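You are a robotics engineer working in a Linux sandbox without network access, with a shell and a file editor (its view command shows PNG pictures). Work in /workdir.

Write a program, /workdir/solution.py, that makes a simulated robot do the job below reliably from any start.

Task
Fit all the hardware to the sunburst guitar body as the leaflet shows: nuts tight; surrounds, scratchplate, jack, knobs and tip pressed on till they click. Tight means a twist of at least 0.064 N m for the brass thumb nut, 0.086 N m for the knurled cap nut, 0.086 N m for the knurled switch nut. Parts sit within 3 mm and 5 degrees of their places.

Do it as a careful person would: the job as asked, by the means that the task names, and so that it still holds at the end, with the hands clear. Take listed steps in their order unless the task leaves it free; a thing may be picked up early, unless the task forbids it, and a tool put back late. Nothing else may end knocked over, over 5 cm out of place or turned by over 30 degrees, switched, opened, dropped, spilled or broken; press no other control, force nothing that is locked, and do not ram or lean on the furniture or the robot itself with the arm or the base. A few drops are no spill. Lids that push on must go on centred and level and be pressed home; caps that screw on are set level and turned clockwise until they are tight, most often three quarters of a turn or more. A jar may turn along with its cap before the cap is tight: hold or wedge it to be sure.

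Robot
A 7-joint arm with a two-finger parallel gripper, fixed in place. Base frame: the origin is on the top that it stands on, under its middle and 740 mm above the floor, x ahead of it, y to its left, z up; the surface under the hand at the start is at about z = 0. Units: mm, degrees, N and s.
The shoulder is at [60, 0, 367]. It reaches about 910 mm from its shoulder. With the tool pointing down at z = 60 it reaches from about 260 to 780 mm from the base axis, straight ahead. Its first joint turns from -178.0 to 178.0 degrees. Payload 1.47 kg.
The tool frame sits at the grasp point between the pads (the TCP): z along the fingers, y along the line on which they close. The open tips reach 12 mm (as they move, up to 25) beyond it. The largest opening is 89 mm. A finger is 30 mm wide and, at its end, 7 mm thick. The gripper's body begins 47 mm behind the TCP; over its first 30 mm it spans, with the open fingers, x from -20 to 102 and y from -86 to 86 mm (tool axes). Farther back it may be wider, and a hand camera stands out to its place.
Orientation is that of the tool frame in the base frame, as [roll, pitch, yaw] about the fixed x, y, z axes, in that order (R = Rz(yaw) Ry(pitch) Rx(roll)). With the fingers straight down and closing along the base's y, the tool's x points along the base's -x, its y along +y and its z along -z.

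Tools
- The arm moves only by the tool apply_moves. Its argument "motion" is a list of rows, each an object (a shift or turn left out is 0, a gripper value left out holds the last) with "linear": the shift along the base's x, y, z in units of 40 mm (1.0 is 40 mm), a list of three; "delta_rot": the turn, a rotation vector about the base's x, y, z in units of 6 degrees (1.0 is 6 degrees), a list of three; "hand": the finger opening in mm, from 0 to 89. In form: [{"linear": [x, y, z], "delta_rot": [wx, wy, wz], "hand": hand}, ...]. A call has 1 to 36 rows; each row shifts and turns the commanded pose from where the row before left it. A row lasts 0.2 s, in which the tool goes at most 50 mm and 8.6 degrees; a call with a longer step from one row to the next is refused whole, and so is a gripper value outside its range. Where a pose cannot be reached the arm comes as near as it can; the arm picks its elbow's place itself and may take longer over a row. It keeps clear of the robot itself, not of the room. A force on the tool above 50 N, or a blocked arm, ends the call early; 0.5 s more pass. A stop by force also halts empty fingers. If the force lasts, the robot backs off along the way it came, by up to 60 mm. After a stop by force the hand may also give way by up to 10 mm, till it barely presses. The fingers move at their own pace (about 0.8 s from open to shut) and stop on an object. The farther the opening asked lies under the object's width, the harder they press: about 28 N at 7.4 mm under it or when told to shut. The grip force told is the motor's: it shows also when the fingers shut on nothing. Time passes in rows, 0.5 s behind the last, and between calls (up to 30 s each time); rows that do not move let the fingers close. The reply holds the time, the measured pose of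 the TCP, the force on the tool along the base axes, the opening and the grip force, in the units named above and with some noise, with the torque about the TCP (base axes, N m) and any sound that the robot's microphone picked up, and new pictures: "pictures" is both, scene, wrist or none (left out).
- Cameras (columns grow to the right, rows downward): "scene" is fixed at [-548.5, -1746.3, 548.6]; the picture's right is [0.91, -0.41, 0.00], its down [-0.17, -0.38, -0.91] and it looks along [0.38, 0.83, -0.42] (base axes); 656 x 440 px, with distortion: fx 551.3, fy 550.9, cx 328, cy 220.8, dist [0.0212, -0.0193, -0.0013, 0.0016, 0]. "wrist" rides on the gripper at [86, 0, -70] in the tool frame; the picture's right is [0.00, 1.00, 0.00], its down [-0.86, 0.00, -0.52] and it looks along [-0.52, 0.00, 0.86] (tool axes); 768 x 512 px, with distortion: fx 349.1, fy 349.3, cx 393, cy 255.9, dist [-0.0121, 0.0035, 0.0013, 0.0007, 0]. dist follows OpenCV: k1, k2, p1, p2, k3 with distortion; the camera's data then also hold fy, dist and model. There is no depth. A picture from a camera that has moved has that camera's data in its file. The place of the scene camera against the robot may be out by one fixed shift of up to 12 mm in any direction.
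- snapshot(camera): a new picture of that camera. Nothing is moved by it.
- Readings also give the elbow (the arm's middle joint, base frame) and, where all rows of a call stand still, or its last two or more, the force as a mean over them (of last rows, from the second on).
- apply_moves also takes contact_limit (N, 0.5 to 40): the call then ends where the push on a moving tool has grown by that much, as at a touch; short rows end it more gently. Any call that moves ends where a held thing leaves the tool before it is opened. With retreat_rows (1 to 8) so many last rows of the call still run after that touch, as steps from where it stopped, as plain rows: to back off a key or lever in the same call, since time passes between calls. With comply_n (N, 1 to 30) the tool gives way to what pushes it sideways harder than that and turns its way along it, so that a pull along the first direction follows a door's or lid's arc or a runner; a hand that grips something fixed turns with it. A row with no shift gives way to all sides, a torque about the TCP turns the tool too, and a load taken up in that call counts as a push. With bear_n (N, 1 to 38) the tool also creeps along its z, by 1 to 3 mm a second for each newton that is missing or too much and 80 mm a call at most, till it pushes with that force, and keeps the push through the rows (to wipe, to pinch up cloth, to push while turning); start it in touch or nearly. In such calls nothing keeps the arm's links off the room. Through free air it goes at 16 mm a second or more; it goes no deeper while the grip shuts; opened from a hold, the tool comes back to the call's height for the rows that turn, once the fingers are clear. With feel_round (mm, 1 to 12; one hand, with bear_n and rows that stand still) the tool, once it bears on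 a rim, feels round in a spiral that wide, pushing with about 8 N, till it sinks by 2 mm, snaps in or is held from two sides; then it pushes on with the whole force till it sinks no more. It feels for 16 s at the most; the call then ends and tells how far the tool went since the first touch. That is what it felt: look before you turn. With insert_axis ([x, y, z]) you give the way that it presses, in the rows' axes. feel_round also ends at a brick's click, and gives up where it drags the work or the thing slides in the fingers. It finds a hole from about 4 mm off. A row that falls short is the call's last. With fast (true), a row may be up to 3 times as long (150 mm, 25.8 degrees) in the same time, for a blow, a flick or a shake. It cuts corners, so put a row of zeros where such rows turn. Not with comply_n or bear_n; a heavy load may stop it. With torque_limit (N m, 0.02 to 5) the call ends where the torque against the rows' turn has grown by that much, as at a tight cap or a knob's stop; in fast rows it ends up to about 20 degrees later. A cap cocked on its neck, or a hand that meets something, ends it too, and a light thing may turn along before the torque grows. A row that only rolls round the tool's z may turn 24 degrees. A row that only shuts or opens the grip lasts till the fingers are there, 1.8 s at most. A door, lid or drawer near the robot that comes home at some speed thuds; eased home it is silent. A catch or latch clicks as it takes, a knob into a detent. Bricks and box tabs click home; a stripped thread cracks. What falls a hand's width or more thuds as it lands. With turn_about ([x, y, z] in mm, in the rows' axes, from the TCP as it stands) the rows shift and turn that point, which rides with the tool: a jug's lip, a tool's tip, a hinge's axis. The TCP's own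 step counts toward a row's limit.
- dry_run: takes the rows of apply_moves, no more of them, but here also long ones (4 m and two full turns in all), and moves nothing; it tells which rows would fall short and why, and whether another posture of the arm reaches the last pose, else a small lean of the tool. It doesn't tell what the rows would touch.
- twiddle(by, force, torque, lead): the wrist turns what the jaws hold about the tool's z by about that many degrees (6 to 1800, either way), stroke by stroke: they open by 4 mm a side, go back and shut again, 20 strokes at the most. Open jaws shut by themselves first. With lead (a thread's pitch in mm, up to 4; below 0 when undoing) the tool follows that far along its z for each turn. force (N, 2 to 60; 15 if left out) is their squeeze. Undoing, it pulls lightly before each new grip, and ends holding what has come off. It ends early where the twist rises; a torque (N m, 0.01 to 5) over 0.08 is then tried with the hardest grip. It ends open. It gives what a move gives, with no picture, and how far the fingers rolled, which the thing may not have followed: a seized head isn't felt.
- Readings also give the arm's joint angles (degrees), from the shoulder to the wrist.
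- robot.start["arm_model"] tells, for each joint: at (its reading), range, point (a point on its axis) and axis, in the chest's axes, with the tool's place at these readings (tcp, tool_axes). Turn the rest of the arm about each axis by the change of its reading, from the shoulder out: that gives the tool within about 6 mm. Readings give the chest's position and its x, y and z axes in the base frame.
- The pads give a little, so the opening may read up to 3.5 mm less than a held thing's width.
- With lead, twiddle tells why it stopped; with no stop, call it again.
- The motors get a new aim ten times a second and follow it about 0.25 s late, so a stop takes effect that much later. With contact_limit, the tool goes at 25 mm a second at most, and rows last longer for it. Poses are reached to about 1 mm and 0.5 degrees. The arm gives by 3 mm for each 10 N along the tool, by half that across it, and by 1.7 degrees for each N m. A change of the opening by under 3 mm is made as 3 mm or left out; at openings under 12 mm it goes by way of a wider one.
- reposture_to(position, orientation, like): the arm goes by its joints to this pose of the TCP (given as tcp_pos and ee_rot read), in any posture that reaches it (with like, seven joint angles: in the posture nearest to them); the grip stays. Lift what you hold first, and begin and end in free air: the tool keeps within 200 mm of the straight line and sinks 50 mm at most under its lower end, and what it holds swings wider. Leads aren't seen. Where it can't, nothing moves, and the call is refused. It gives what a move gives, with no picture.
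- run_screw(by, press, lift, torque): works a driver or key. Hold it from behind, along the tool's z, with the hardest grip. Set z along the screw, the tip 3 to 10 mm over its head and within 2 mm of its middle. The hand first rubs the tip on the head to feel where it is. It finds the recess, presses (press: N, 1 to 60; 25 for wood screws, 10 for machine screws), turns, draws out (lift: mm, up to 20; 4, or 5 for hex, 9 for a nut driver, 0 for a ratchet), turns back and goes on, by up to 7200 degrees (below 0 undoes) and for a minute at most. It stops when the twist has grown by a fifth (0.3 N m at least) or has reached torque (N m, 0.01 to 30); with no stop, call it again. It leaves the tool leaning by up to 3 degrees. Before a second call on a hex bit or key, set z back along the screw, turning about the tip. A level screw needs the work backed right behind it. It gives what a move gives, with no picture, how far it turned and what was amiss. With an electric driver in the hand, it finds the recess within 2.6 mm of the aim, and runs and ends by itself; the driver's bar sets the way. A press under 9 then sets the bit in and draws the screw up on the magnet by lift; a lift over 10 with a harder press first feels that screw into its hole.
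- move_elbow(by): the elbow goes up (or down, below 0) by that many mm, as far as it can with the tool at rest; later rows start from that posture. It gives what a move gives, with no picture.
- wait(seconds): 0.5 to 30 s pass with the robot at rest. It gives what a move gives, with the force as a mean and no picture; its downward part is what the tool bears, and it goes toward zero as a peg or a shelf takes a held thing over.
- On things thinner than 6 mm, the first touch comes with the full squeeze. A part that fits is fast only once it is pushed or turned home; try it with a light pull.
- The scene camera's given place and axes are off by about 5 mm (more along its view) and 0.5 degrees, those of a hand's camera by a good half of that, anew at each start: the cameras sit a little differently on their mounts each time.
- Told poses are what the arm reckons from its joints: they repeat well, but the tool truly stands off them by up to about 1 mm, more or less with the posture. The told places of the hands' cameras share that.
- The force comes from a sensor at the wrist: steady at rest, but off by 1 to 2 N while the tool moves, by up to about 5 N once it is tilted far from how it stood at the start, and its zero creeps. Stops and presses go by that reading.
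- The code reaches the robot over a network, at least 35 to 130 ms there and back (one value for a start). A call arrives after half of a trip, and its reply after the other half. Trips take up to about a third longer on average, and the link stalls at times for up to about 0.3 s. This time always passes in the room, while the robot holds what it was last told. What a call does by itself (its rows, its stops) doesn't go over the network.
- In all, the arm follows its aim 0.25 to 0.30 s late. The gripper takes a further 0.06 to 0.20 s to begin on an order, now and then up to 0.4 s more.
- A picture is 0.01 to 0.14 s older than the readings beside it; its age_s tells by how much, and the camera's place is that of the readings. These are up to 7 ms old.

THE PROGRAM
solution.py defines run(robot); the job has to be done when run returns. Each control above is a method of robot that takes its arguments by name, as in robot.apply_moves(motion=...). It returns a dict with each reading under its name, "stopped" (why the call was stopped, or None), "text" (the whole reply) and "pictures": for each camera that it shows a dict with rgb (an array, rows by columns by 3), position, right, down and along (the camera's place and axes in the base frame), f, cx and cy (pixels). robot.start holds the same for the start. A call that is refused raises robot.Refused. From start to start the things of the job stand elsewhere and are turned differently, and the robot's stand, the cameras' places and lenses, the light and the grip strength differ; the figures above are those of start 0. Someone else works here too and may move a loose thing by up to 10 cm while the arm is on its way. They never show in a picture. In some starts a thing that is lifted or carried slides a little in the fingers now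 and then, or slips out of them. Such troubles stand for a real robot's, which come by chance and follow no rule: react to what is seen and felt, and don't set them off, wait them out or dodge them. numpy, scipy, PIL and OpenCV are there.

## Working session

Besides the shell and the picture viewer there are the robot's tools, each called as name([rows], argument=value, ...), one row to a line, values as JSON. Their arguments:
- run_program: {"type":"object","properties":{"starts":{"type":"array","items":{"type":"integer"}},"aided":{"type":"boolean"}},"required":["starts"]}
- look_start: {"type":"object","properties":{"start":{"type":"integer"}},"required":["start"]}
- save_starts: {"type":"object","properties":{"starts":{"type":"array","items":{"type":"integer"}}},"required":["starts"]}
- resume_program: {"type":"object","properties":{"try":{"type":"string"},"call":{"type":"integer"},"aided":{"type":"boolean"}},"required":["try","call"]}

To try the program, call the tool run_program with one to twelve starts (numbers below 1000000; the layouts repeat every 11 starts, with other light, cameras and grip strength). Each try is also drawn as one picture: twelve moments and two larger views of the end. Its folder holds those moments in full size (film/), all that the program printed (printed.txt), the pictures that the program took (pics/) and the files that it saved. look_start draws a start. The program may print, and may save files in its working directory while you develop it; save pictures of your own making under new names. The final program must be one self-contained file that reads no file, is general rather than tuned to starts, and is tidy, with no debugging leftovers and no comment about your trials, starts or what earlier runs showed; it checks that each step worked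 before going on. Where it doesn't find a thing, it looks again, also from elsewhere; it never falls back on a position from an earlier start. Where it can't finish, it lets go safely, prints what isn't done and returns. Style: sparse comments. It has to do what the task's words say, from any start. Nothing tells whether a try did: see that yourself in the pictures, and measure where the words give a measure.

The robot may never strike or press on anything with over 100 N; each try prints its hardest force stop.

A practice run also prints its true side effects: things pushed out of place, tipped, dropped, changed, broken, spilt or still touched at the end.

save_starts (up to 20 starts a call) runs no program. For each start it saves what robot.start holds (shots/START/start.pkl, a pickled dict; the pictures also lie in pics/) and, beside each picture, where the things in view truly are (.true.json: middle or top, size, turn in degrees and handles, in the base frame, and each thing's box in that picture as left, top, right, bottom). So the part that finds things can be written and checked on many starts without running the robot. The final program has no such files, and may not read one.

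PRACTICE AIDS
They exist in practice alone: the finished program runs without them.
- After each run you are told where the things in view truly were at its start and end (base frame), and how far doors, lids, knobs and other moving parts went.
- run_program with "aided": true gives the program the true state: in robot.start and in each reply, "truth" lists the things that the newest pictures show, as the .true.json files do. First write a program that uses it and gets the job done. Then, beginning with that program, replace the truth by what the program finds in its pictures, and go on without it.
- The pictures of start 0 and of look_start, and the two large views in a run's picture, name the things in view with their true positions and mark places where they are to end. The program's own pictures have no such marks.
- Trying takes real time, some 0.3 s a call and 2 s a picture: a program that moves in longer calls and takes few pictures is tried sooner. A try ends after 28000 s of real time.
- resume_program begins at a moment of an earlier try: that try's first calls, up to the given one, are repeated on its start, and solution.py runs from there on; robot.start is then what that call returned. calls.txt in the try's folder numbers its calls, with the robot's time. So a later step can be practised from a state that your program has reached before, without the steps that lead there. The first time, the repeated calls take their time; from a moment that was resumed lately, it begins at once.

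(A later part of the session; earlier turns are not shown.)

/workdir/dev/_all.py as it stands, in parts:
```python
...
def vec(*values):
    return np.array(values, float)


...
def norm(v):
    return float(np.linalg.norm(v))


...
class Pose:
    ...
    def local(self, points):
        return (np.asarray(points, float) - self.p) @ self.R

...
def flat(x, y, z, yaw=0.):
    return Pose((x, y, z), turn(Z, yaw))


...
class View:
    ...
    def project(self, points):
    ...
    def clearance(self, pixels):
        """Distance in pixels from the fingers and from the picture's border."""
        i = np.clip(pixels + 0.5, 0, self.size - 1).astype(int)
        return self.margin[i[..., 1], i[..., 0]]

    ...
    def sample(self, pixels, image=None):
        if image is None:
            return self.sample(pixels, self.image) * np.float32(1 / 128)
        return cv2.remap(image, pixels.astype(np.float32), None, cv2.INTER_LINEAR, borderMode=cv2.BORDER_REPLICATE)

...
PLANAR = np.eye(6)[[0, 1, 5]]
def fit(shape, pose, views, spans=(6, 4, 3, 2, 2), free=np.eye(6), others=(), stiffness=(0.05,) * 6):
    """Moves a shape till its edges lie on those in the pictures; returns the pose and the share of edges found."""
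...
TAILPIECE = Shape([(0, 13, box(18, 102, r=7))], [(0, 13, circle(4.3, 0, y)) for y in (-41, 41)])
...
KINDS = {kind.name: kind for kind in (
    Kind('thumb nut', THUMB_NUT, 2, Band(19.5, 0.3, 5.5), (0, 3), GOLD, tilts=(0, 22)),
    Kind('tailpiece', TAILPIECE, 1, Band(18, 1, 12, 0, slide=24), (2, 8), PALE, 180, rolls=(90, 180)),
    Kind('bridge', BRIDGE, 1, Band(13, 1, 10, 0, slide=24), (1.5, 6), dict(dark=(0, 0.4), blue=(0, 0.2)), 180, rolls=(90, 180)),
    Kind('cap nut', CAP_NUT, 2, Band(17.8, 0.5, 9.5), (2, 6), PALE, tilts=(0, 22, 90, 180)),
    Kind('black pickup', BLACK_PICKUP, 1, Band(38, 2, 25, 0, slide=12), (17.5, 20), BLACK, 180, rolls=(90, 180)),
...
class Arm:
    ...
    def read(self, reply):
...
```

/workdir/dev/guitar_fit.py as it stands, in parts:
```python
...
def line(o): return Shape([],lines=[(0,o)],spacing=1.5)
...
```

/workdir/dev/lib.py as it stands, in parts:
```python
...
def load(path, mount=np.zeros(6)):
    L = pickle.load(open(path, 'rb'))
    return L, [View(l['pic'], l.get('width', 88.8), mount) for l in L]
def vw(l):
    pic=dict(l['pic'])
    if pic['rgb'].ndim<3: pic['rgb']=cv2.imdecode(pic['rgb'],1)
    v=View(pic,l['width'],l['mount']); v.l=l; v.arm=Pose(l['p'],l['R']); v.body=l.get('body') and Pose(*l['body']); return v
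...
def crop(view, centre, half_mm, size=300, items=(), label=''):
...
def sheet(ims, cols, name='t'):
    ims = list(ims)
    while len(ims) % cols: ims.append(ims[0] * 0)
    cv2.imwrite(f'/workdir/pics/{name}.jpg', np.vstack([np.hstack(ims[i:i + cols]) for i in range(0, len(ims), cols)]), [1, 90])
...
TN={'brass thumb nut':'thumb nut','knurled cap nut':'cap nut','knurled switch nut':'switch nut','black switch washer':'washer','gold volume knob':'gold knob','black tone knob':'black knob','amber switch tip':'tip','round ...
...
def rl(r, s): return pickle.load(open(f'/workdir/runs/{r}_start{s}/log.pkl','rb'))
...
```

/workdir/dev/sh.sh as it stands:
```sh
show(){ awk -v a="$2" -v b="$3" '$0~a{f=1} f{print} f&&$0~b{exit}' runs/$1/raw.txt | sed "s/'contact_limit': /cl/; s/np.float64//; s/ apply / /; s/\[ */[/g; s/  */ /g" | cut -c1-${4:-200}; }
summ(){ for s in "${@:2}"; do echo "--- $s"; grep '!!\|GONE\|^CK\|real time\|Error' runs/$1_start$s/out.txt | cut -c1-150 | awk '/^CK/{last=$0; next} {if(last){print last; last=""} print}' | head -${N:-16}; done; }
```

View /workdir/pics/leaf1.jpg

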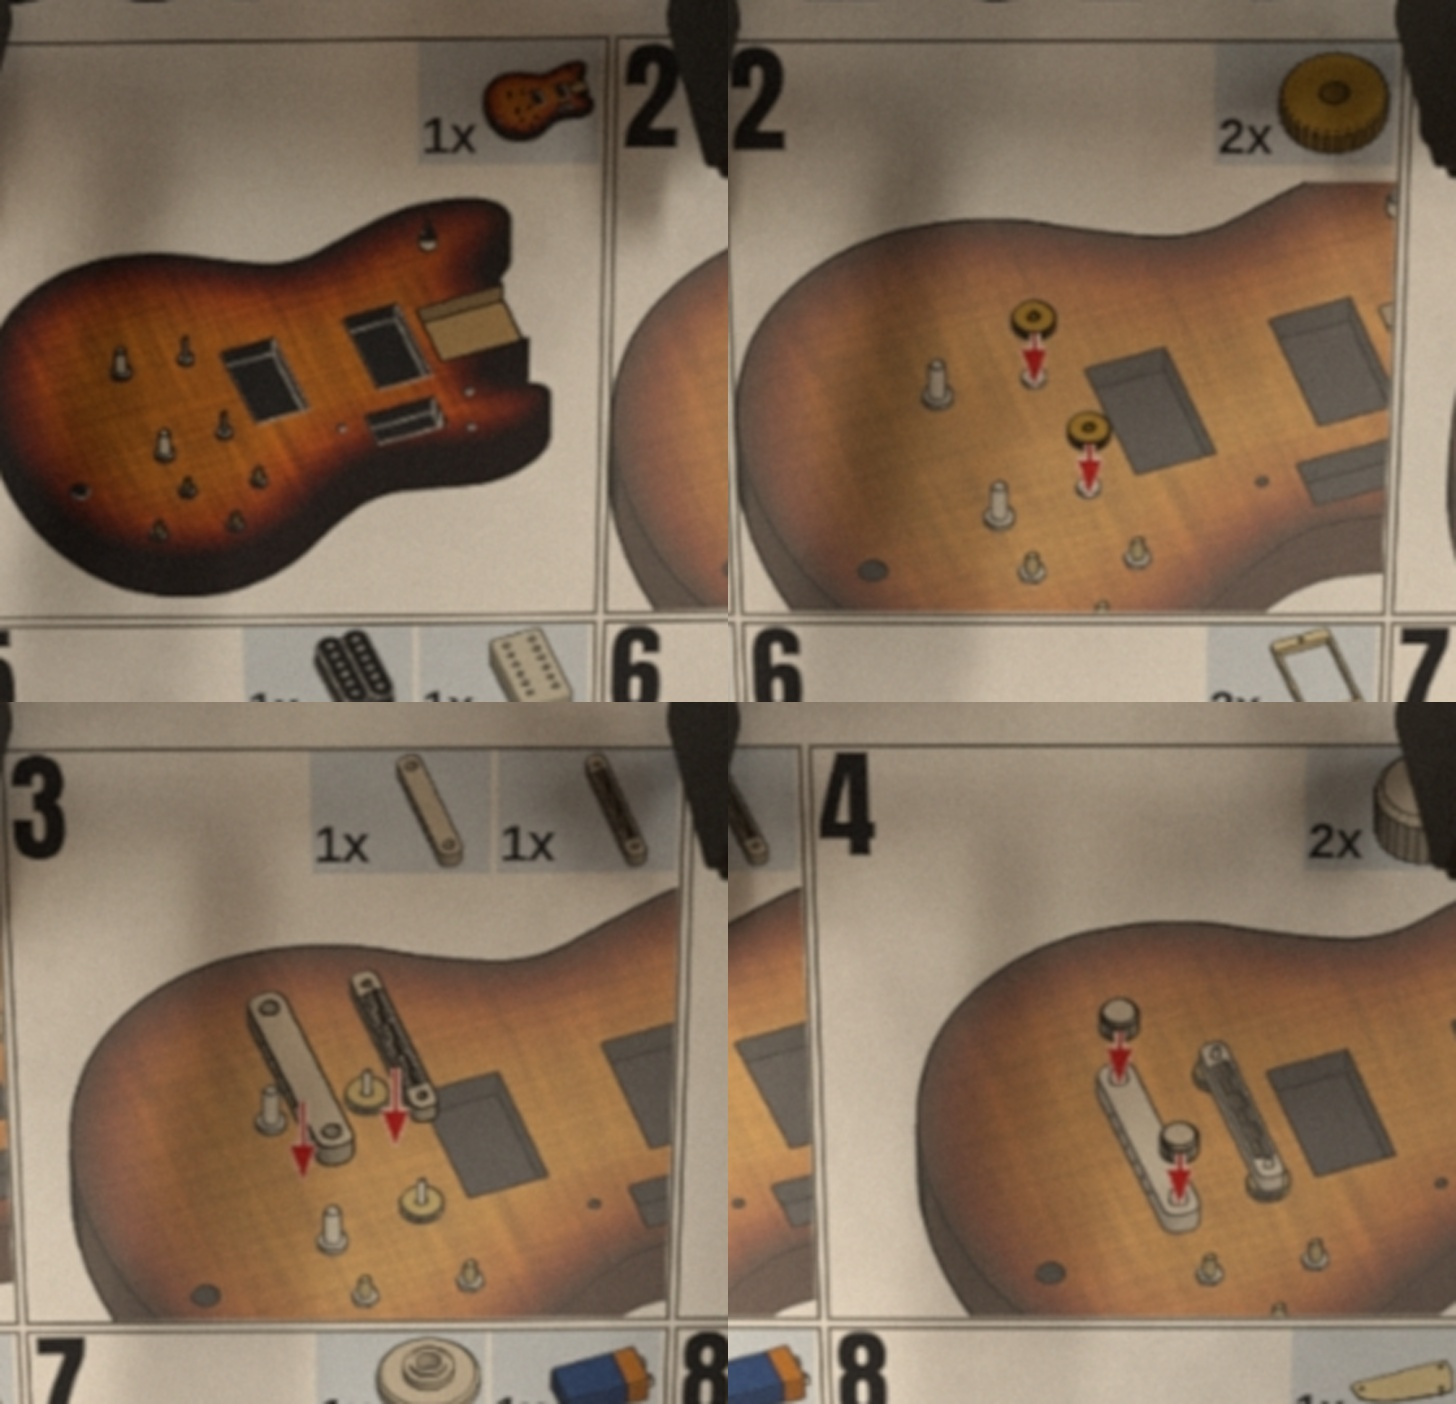

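View /workdir/pics/leaf2.jpg

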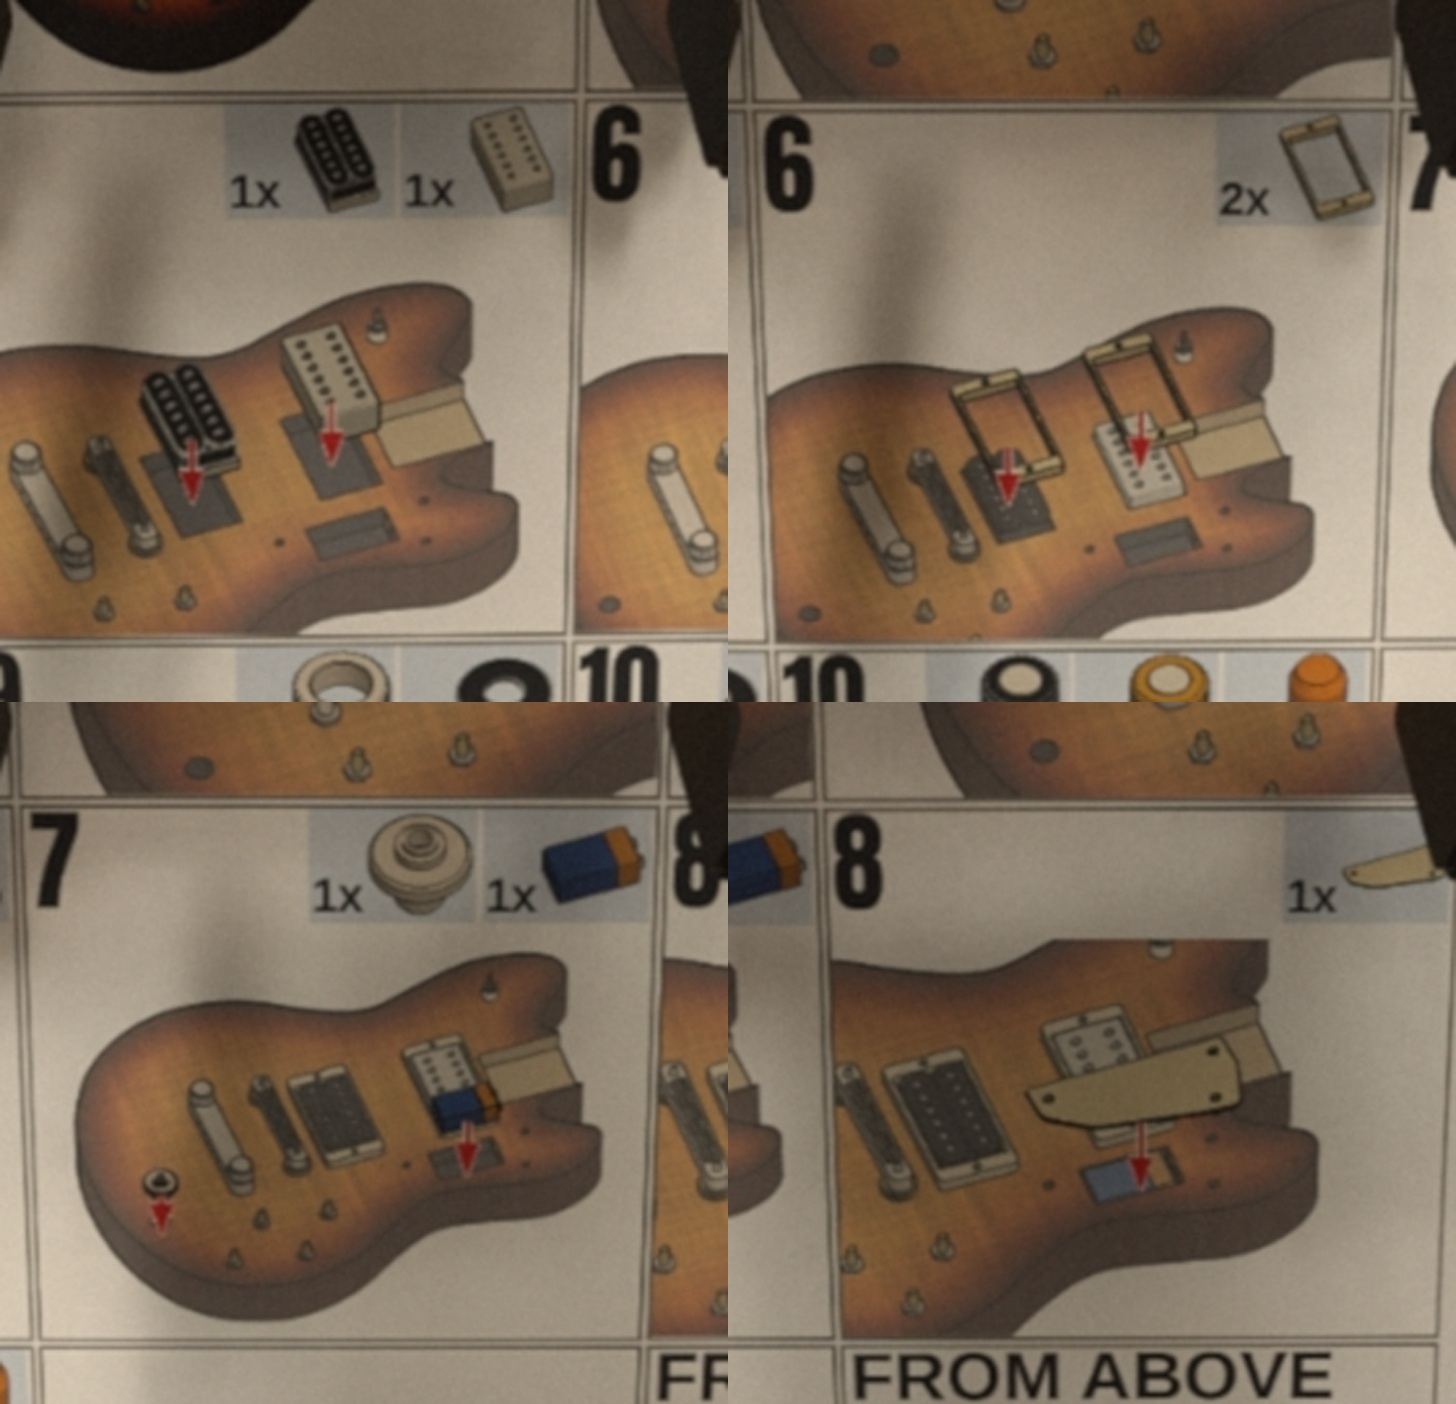

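```bash
cd /workdir; cat > /tmp/h3.py <<'E'
exec(open('/workdir/dev/lib.py').read())
rows=[]
for name,half in (('guitar tailpiece',55),('black humbucker',42),('nickel humbucker',42),('cream pickup surround',52)):
  C={1:[],-1:[]}
  for s in (35,37,38,41,43):
    for l in rl('034',s):
        for t in l['truth'] or []:
            if t['name']==name and t['tilt']==0 and l['tag']!='aim':
                P=flat(*t['centre'],t['yaw']); e=P.local(l['pic']['position']); d=norm(e)
                if d<260 and t['centre'][2]<30: C[int(np.sign(e[0]))].append((abs(e[0])/d-d/600,s,l,t))
  for sg in (1,-1):
    out=[]
    for sc,s,l,t in sorted(C[sg],key=lambda c:-c[0]):
        v=vw(l)
        if v.clearance(v.project(vec(*t['centre'])))>50: out.append(crop(v,vec(*t['centre']),half,300,label=f'{s} side {sg}'))
        if len(out)==2: break
    rows+=out+[np.zeros((300,300,3),'u1')]*(2-len(out))
sheet(rows,4)
E
python3 /tmp/h3.py
```

```text
(no output)
```

View /workdir/pics/t.jpg

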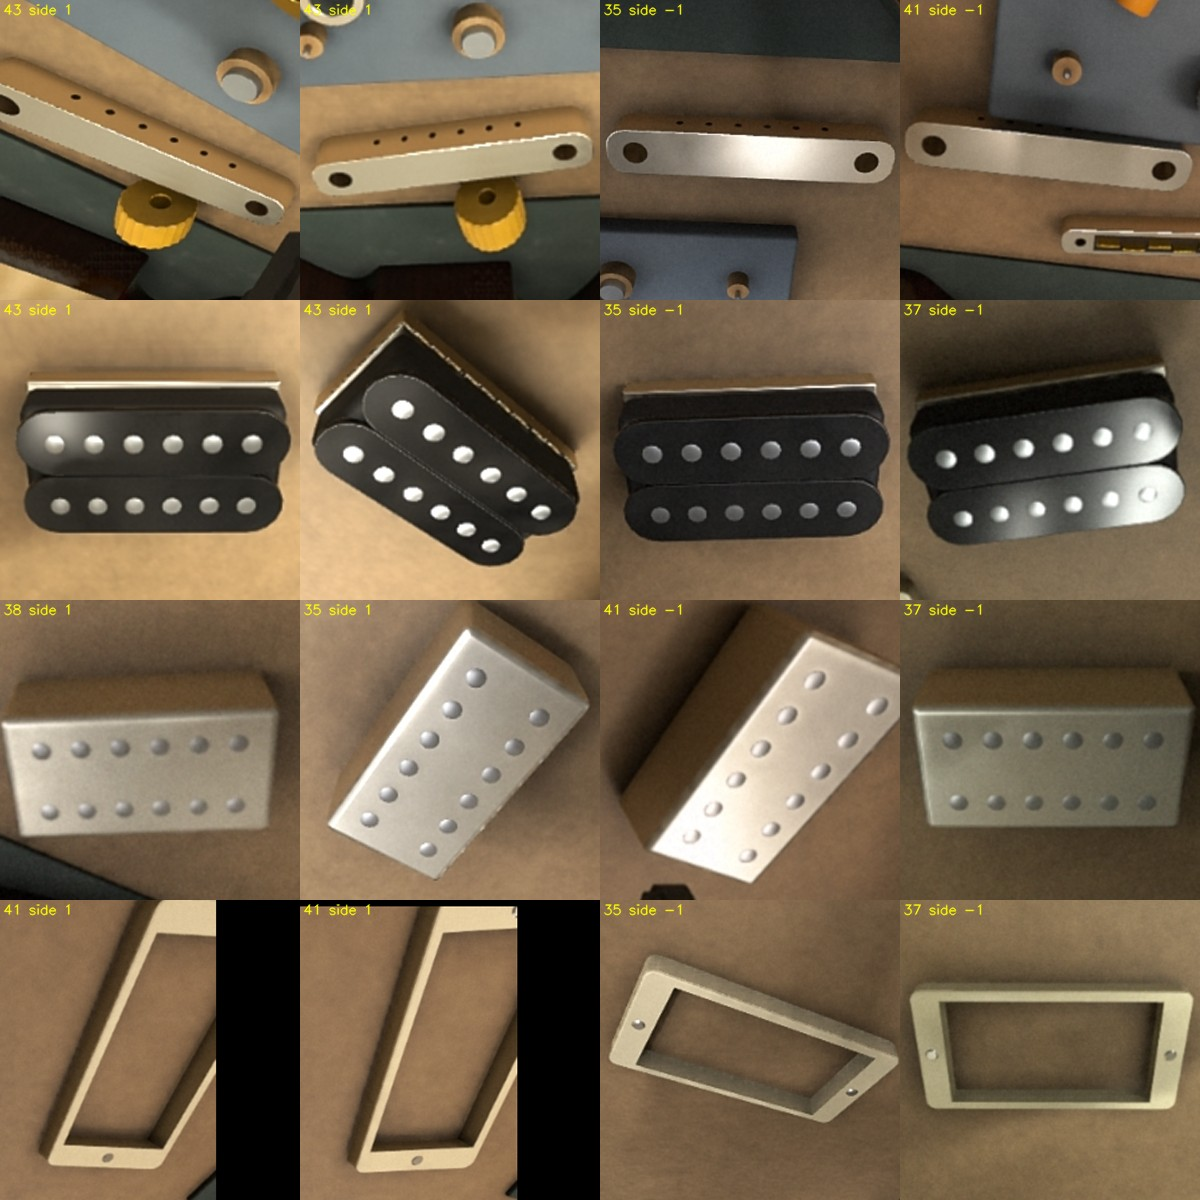

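```bash
cd /workdir; cat > /tmp/h3.py <<'E'
exec(open('/workdir/dev/lib.py').read())
C={}
for f in sorted(glob.glob('/workdir/runs/03[1234]_*/log.pkl')):
    for l in pickle.load(open(f,'rb')):
        for t in l['truth'] or []:
            if t['name'] in TN and t['tilt']>60 and l['tag']=='inspect' and TN[t['name']] not in ('tip','gold knob','black knob'):
                d=norm(vec(*t['centre'])-l['pic']['position'])
                if d<185: C.setdefault((TN[t['name']],round(t['tilt']/90)),[]).append((f[14:25],l,t))
out=[]
for k,c in sorted(C.items()):
    print(k,len(c),{x[0] for x in c})
    for n,l,t in (c[0],c[len(c)//2+1 if len(c)>2 else -1]): out.append(crop(vw(l),vec(*t['centre']),KINDS[k[0]].shape.radius+8,240,label=f'{k[0]} {t["tilt"]}'))
sheet(out,6)
E
python3 /tmp/h3.py
```

```text
('bridge', 1) 118 {'033_start11', '034_start42'}
('bridge', 2) 6 {'034_start42'}
('nickel pickup', 1) 3 {'034_start36'}
('nickel pickup', 2) 51 {'033_start0/'}
```

View /workdir/pics/t.jpg

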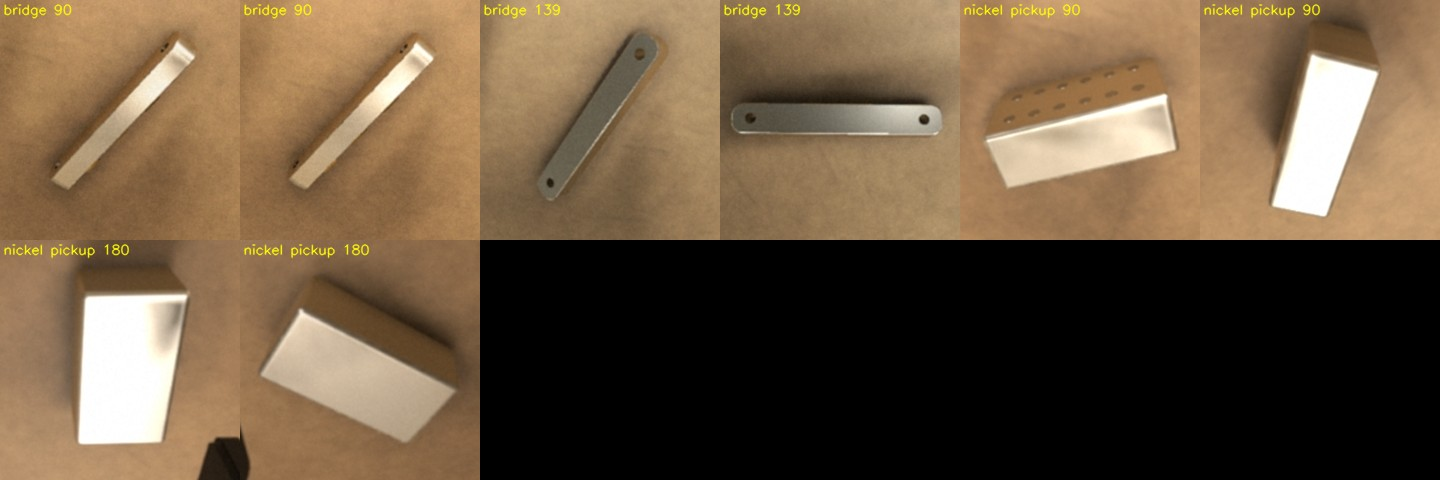

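```bash
cd /workdir; cat > /tmp/h3.py <<'E'
exec(open('/workdir/dev/lib.py').read())
C=[]
for s in (35,37,38,41,43):
    L=rl('034',s)
    for l in L:
        for t in l['truth'] or []:
            if t['name']=='guitar tailpiece' and t['tilt']==0 and l['tag']!='aim' and t['centre'][2]<30:
                P=flat(*t['centre'],t['yaw']); e=P.local(l['pic']['position']); d=norm(e)
                if d<260: C.append((abs(e[0])/d-d/600,s,l,t,np.sign(e[0])))
out=[]
for sc,s,l,t,sg in sorted(C,key=lambda c:-c[0])[:5]:
    v=vw(l); P,_=fit(TAILPIECE,flat(*t['centre'][:2],0,t['yaw']),[v],(6,4,3,2,2),PLANAR)
    y,z=np.meshgrid(np.arange(-55,55,.125),np.arange(17,-4,-.125)); g=P(np.stack([0*y+9*sg,y,z],-1)); im=v.sample(v.project(g),v.rgb)[:,:,::-1].copy()
    for h in (0,6.5,13): cv2.line(im,(0,int((17-h)*8)),(150,int((17-h)*8)),(0,255,0))
    out.append(im)
sheet(out,1)
E
python3 /tmp/h3.py
```

```text
(no output)
```

View /workdir/pics/t.jpg

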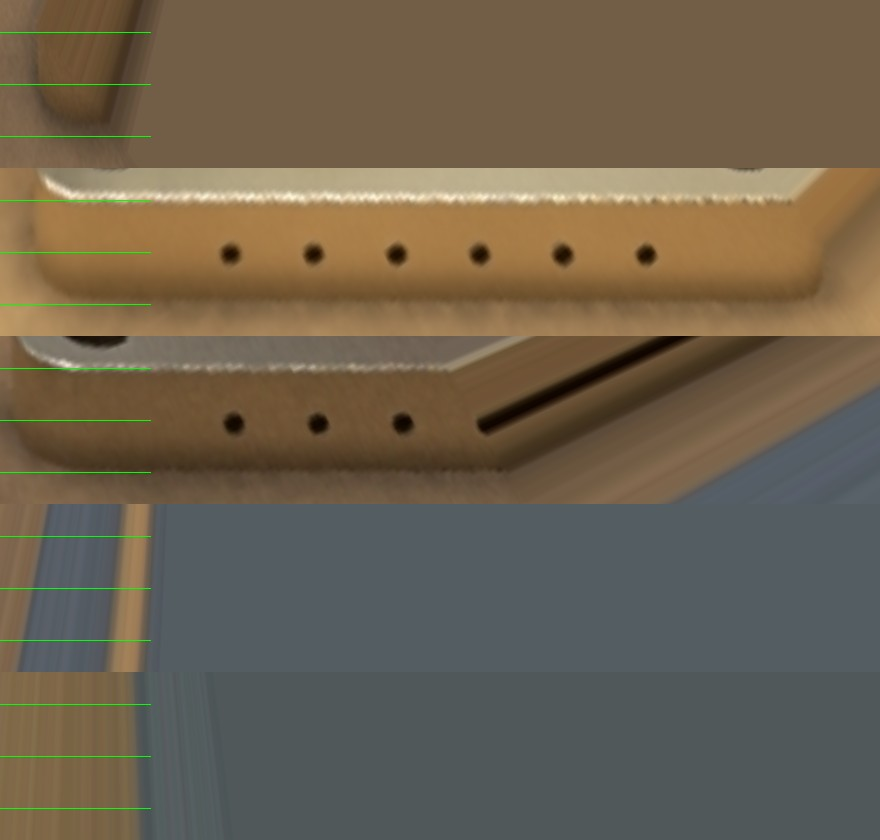

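```bash
cd /workdir
F="s/'contact_limit': /cl/; s/np.float64//; s/ apply / /; s/\[ */[/g; s/  */ /g"; for s in 37 38 43; do echo "-- $s"; grep -A1 "contact_limit': 36" runs/034_start$s/raw.txt | grep -v '^--' | sed "$F" | cut -c1-190 | head -14; done; echo; for s in 38 42; do grep -B2 'passed its limit' runs/034_start$s/raw.txt | sed "$F" | cut -c1-250; done
```

```text
-- 37
436 t1377 18 [-63.7 63.5 0. ] {cl36} -> [-97.1 -1.4 29.3] [-180. -0.1 45.2] F [-6.3 7. -0.4] Mz -0.08 w 18.0 stopped in row 5: CONTACT [82 15 8 152 -10 13 54]
437 t1379 1 30.0 -> [-97.2 -1.5 29.2] [-180. -0.1 45.1] F [1.4 0.7 0.2] Mz -0.01 w 30.4 [82 15 8 152 -10 13 54]
455 t1422 19 [-65.9 65.6 0. ] {cl36} -> [-175.5 -1. 27.5] [179.2 0.5 44.9] F [11. -9.2 0.6] Mz 0.15 w 18.0 [99 22 1 138 -2 20 57]
456 t1422 2 [-5.4 5.4 0. ] {cl36} -> [-185.3 -1.2 27.2] [179.3 0.4 45. ] F [9.4 -7.7 0.8] Mz 0.1 w 18.0 [99 23 2 137 -2 21 57]
457 t1423 2 [3.3 -4.4 -2.9] -> [-185.2 -1.2 27.2] [179.5 0.3 45.1] F [3.2 -2. 0.1] Mz -0.01 w 18.0 [99 23 2 137 -2 20 57]
561 t1621 21 [71.9 -71.7 0. ] {cl36} -> [0.9 0.4 32.2] [-178.8 -0.6 45.6] F [-11.2 10.9 -0.2] Mz 0.1 w 18.0 [91 14 2 153 0 12 46]
562 t1622 3 [7.5 -7.5 0. ] {cl36} -> [11.5 0.3 32.4] [-178.8 -0.5 45.5] F [-10.7 11.1 -0.6] Mz 0.06 w 18.0 [90 13 2 155 0 11 45]
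563 t1623 2 [-7.2 7.6 2. ] -> [11.2 0.3 32.5] [-179.6 -0.4 45.3] F [3.7 0.9 -0.4] Mz 0.28 w 18.0 [91 13 1 154 -1 12 47]
610 t1738 34 [-121.3 118.3 0. ] {cl36} -> [-253.1 -1.7 26.6] [179.3 0.4 46. ] F [7.8 -6.8 -0.6] Mz 0.2 w 18.0 [104 29 2 125 -2 26 61]
611 t1739 2 [-4.3 4.2 0. ] {cl36} -> [-255.7 -1. 26. ] [178.6 0.5 45.4] F [11.4 -11.2 -0.3] Mz 0.03 w 18.0 [104 30 1 124 -2 27 62]
612 t1740 1 [-2.4 2.4 0. ] {cl36} -> [-264.4 -1.3 26.6] [179.4 0.4 45.6] F [6.9 -5.8 -0.6] Mz -0.05 w 18.0 [104 31 2 123 -2 27 62]
613 t1741 1 [2.4 -3.5 -4. ] -> [-264.1 -1.3 26.8] [179.7 0.3 45.6] F [3.8 -3.1 2.3] Mz -0.17 w 18.0 [104 30 2 124 -2 26 62]
946 t2513 27 [96. -93.9 0. ] {cl36} -> [36. 1.4 32.3] [-178.7 -0.6 46.1] F [-9.9 8.5 -3.7] Mz 0.05 w 18.0 [94 17 2 148 -2 14 51]
947 t2514 2 [6. -5.8 0. ] {cl36} -> [44.3 1.2 32.6] [-178.8 -0.5 46.1] F [-10.4 10.2 -3.2] Mz 0.07 w 18.0 [93 16 2 149 -1 14 50]
-- 38
627 t1793 24 [-85.9 83.8 0. ] {cl36} -> [-98.2 -0.9 29.6] [179.2 0.6 44.9] F [-9.1 9.3 -0.5] Mz 0.0 w 18.1 stopped in row 5: CONTACT [84 18 2 145 -3 18 44]
628 t1795 1 30.0 -> [-98.3 -0.9 29.5] [179.3 0.6 44.8] F [-0.3 0.6 0.1] Mz 0.0 w 30.4 [84 18 2 145 -3 18 44]
646 t1843 23 [-80. 77. 0.] {cl36} -> [-168.9 -1.6 26.9] [179.1 0.3 45.7] F [-8.9 10.1 -0.2] Mz 0.02 w 18.1 stopped in row 20: CONTACT [93 25 2 134 -3 22 51]
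647 t1844 1 30.0 -> [-168.9 -1.6 26.8] [179.1 0.3 45.7] F [-0.4 0.5 0.1] Mz 0.0 w 30.4 [93 25 2 134 -3 22 51]
699 t1960 7 [-23.7 22.1 0. ] {cl36} -> [-114.2 1. 29.9] [179. 0.4 46.3] F [10.7 -10.9 6.1] Mz 0.06 w 18.1 [94 27 2 129 -3 25 53]
700 t1961 2 [-5.8 5.4 0. ] {cl36} -> [-124.7 0.5 29.9] [179.3 0.4 46.5] F [7. -6.9 3.4] Mz -0.05 w 18.1 [95 28 2 128 -3 25 53]
701 t1962 1 [4.2 -3.3 -0.2] -> [-124.5 0.4 29.9] [179.7 0.2 46.6] F [2. -2.3 2.2] Mz -0.13 w 18.1 [95 27 3 128 -3 24 53]
889 t2475 25 [90.3 -82.3 0. ] {cl36} -> [22. 0.2 32.7] [-178.9 -0.2 48.4] F [-10.8 8.6 -0.7] Mz 0.2 w 18.1 [84 17 3 147 -1 15 39]
890 t2476 2 [7.3 -6.7 0. ] {cl36} -> [31.6 0.5 33.2] [-179. -0.1 48.4] F [-12.9 9.8 -0.9] Mz 0.19 w 18.1 [82 16 3 148 0 15 37]
891 t2478 2 [-7.4 6.9 2.7] -> [31.4 0.4 33.3] [-179.7 -0.1 48.2] F [0.2 2.1 -0.6] Mz 0.48 w 18.1 [84 17 2 148 -1 16 39]
-- 43
460 t1524 10 [-35.2 35.5 0. ] {cl36} -> [-99.5 -1. 29. ] [179.1 0.6 45.1] F [-7.7 7. 0.4] Mz -0.03 w 17.9 stopped in row 6: CONTACT [95 19 2 144 -3 18 54]
461 t1526 1 30.0 -> [-99.6 -1.1 29. ] [179.1 0.6 45.1] F [1.6 0. 0.8] Mz 0.02 w 30.5 [95 19 2 144 -3 18 54]
538 t1692 9 [-29.4 29.8 0. ] {cl36} -> [-99.3 -1.1 28.7] [179.2 0.2 44.9] F [-7.1 7.8 0.4] Mz 0.08 w 17.9 stopped in row 6: CONTACT [96 20 2 143 -3 18 56]
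539 t1693 1 30.0 -> [-99.3 -1.1 28.6] [179.2 0.2 44.9] F [1.3 0.3 0.8] Mz 0.03 w 30.5 [96 20 2 143 -3 18 56]
557 t1736 7 [-23.7 24.1 0. ] {cl36} -> [-109.9 0.7 29.1] [178.2 0.6 44.3] F [17.4 -14.2 8.1] Mz 0.19 w 18.5 [99 22 1 139 -2 21 57]
558 t1738 4 [-10.6 10.8 0. ] {cl36} -> [-128. -0.4 27.1] [178.5 0.6 44.5] F [12. -11.4 5. ] Mz 0.22 w 17.9 [100 24 1 136 -2 22 58]
559 t1739 3 [7.9 -9.3 -3.8] -> [-127.6 -0.5 27.1] [179.6 0.1 44.7] F [1.8 2.5 0.9] Mz 0.07 w 17.9 [99 23 2 137 -2 20 58]
603 t1829 11 [36.6 -37.8 0. ] {cl36} -> [-45.5 -0.5 31.4] [-178.6 -0.3 44.6] F [-8.7 8.3 1.1] Mz 0.2 w 17.9 [94 18 2 147 0 14 53]
604 t1830 2 [4.8 -5. 0. ] {cl36} -> [-39.2 -0. 31.4] [-178.7 -0.1 44.6] F [-9.6 10.7 0.8] Mz 0.15 w 17.9 [94 17 3 147 0 14 52]
605 t1832 2 [-5.6 5.2 1.1] -> [-39.4 -0.1 31.5] [-179.1 -0.2 44.4] F [0.8 2.8 0.7] Mz 0.32 w 17.9 [94 17 2 147 -1 15 53]
652 t1948 24 [-82.3 84.5 0. ] {cl36} -> [-195.2 -0.1 26. ] [178.6 0.2 43.7] F [11.9 -12.1 2.3] Mz -0.03 w 17.9 [102 29 3 126 -4 26 64]
653 t1949 3 [-9.3 9.6 0. ] {cl36} -> [-207.2 0.1 25.8] [178.7 0.3 43.8] F [13.9 -13.7 2.4] Mz 0.12 w 17.9 [102 30 3 124 -4 27 65]
654 t1950 3 [10.4 -10.4 -4.8] -> [-206.8 -0.1 25.9] [179.9 -0.1 44. ] F [-0.5 1.8 0.7] Mz -0.13 w 17.9 [102 30 3 125 -4 25 64]
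817 t2441 24 [81.2 -85.7 0. ] {cl36} -> [19.4 -0.3 33.4] [-178.4 -0.5 44.4] F [-9.9 9.8 -3. ] Mz 0.16 w 17.9 [94 17 3 147 -1 14 53]

616 t1769 9 [-0.3 -0.1 -16.6] {cl4.0} -> [-158. -52.6 36.2] [-179.9 -0.3 105.7] F [-0.4 0.2 0.4] Mz -0.01 w 0.0 stopped in row 8: CONTACT [95 18 3 144 -2 18 -6]
617 t1771 16 [0. 0. -12.4] {cl(15.6)} -> [-158.8 -51.6 36.3] [-179.8 -0.2 105.7] F [-0.3 0.6 0.3] Mz 0.0 w 0.0 stopped in row 9: CONTACT [94 18 3 144 -3 18 -6]
618 t1775 21 [0. 0. -16.8] {cl(26.7)} -> [-158.1 -52.6 31.6] [-179.9 0.2 105.6] F [0.1 -0.1 2.7] Mz -0.02 w 0.0 heard: snap ; stopped in row 15: the force on the tool passed its limit at 50 N (the readings are from after the stop) [95 19 3 144 -3 18 
505 t1280 10 [-0.6 -1.1 -45.9] {cl6.0} -> [452.2 -298.9 -4.2] [165.2 0.5 -146. ] F [0. 0.3 -1.1] Mz 0.01 w 19.3 [-54 21 -2 150 3 25 88]
506 t1282 5 [0.7 0.1 -9.1] {cl4.0} -> [452.7 -298. -13.4] [165.2 0.5 -146.5] F [-0.1 0.2 -1.1] Mz -0.01 w 19.3 [-54 23 -1 149 3 23 88]
507 t1283 1 2.5 -> [452.7 -298. -13.4] [165.2 0.5 -146.5] F [0. 0.2 -1.1] Mz 0.01 w 11.2 stopped in row 1: the force on the tool passed its limit at 50 N (the readings are from after the stop) [-54 23 -1 149 3 23 88]
--
968 t2527 3 [0.1 -0.3 -10.6] {cl6} -> [89.7 -0.7 48.6] [179.7 1. 45.1] F [-0.3 0.4 -3.1] Mz -0.02 w 38.0 [69 2 9 165 0 14 33]
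969 t2528 12 [0.4 -0.5 -22.9] {cl4.0} -> [90.5 -1. 43.6] [179.8 1. 45.1] F [0.2 -0.2 -2.2] Mz -0.02 w 38.0 stopped in row 5: CONTACT [69 4 9 165 -1 13 34]
970 t2530 3 {'bear_n': 8, 'feel_round': 4, 'insert_axis': [0, 0, -1]} -> [91. -1.2 43. ] [-179.9 0.8 45.1] F [-0.4 0.2 -3.1] Mz -0.02 w 38.0 the tool went since the first touch: [-0.1, -0.6, -0.1] ; stopped in row 3: the force on the tool passed its 
```

```bash
cd /workdir; wc -l src/*.py; cat dev/sh.sh; cat dev/ed.py; cat dev/build.py
```

```text
   266 src/a_geom.py
   149 src/b_vision.py
   149 src/c_models.py
    70 src/d_find.py
   220 src/d_search.py
   186 src/e_arm.py
   276 src/f_bench.py
   160 src/g_scout.py
   218 src/h_grips.py
   128 src/i_hand.py
   291 src/j_job.py
  2113 total
show(){ awk -v a="$2" -v b="$3" '$0~a{f=1} f{print} f&&$0~b{exit}' runs/$1/raw.txt | sed "s/'contact_limit': /cl/; s/np.float64//; s/ apply / /; s/\[ */[/g; s/  */ /g" | cut -c1-${4:-200}; }
summ(){ for s in "${@:2}"; do echo "--- $s"; grep '!!\|GONE\|^CK\|real time\|Error' runs/$1_start$s/out.txt | cut -c1-150 | awk '/^CK/{last=$0; next} {if(last){print last; last=""} print}' | head -${N:-16}; done; }
def sub(p, a, b, new):
    p='/workdir/src/'+p; s=open(p).read(); i=s.index(a); j=s.index(b,i) if b else len(s); open(p,'w').write(s[:i]+new+s[j:])
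def rep(p, a, b):
    p='/workdir/src/'+p; s=open(p).read(); assert a in s, a; open(p,'w').write(s.replace(a,b))
"usage: build.py [exp.py]  -> solution.py = src/* (+ dev hooks + experiment)"
import glob, sys
s = ''.join(open(f).read() for f in sorted(glob.glob('/workdir/src/*.py')))
if len(sys.argv) > 1:
    s += open('/workdir/dev/hooks.py').read()
    for f in sys.argv[1:]:
        if f != '-': s += '\n' + open(f).read()
open('/workdir/solution.py', 'w').write(s); compile(s, 's', 'exec')
```

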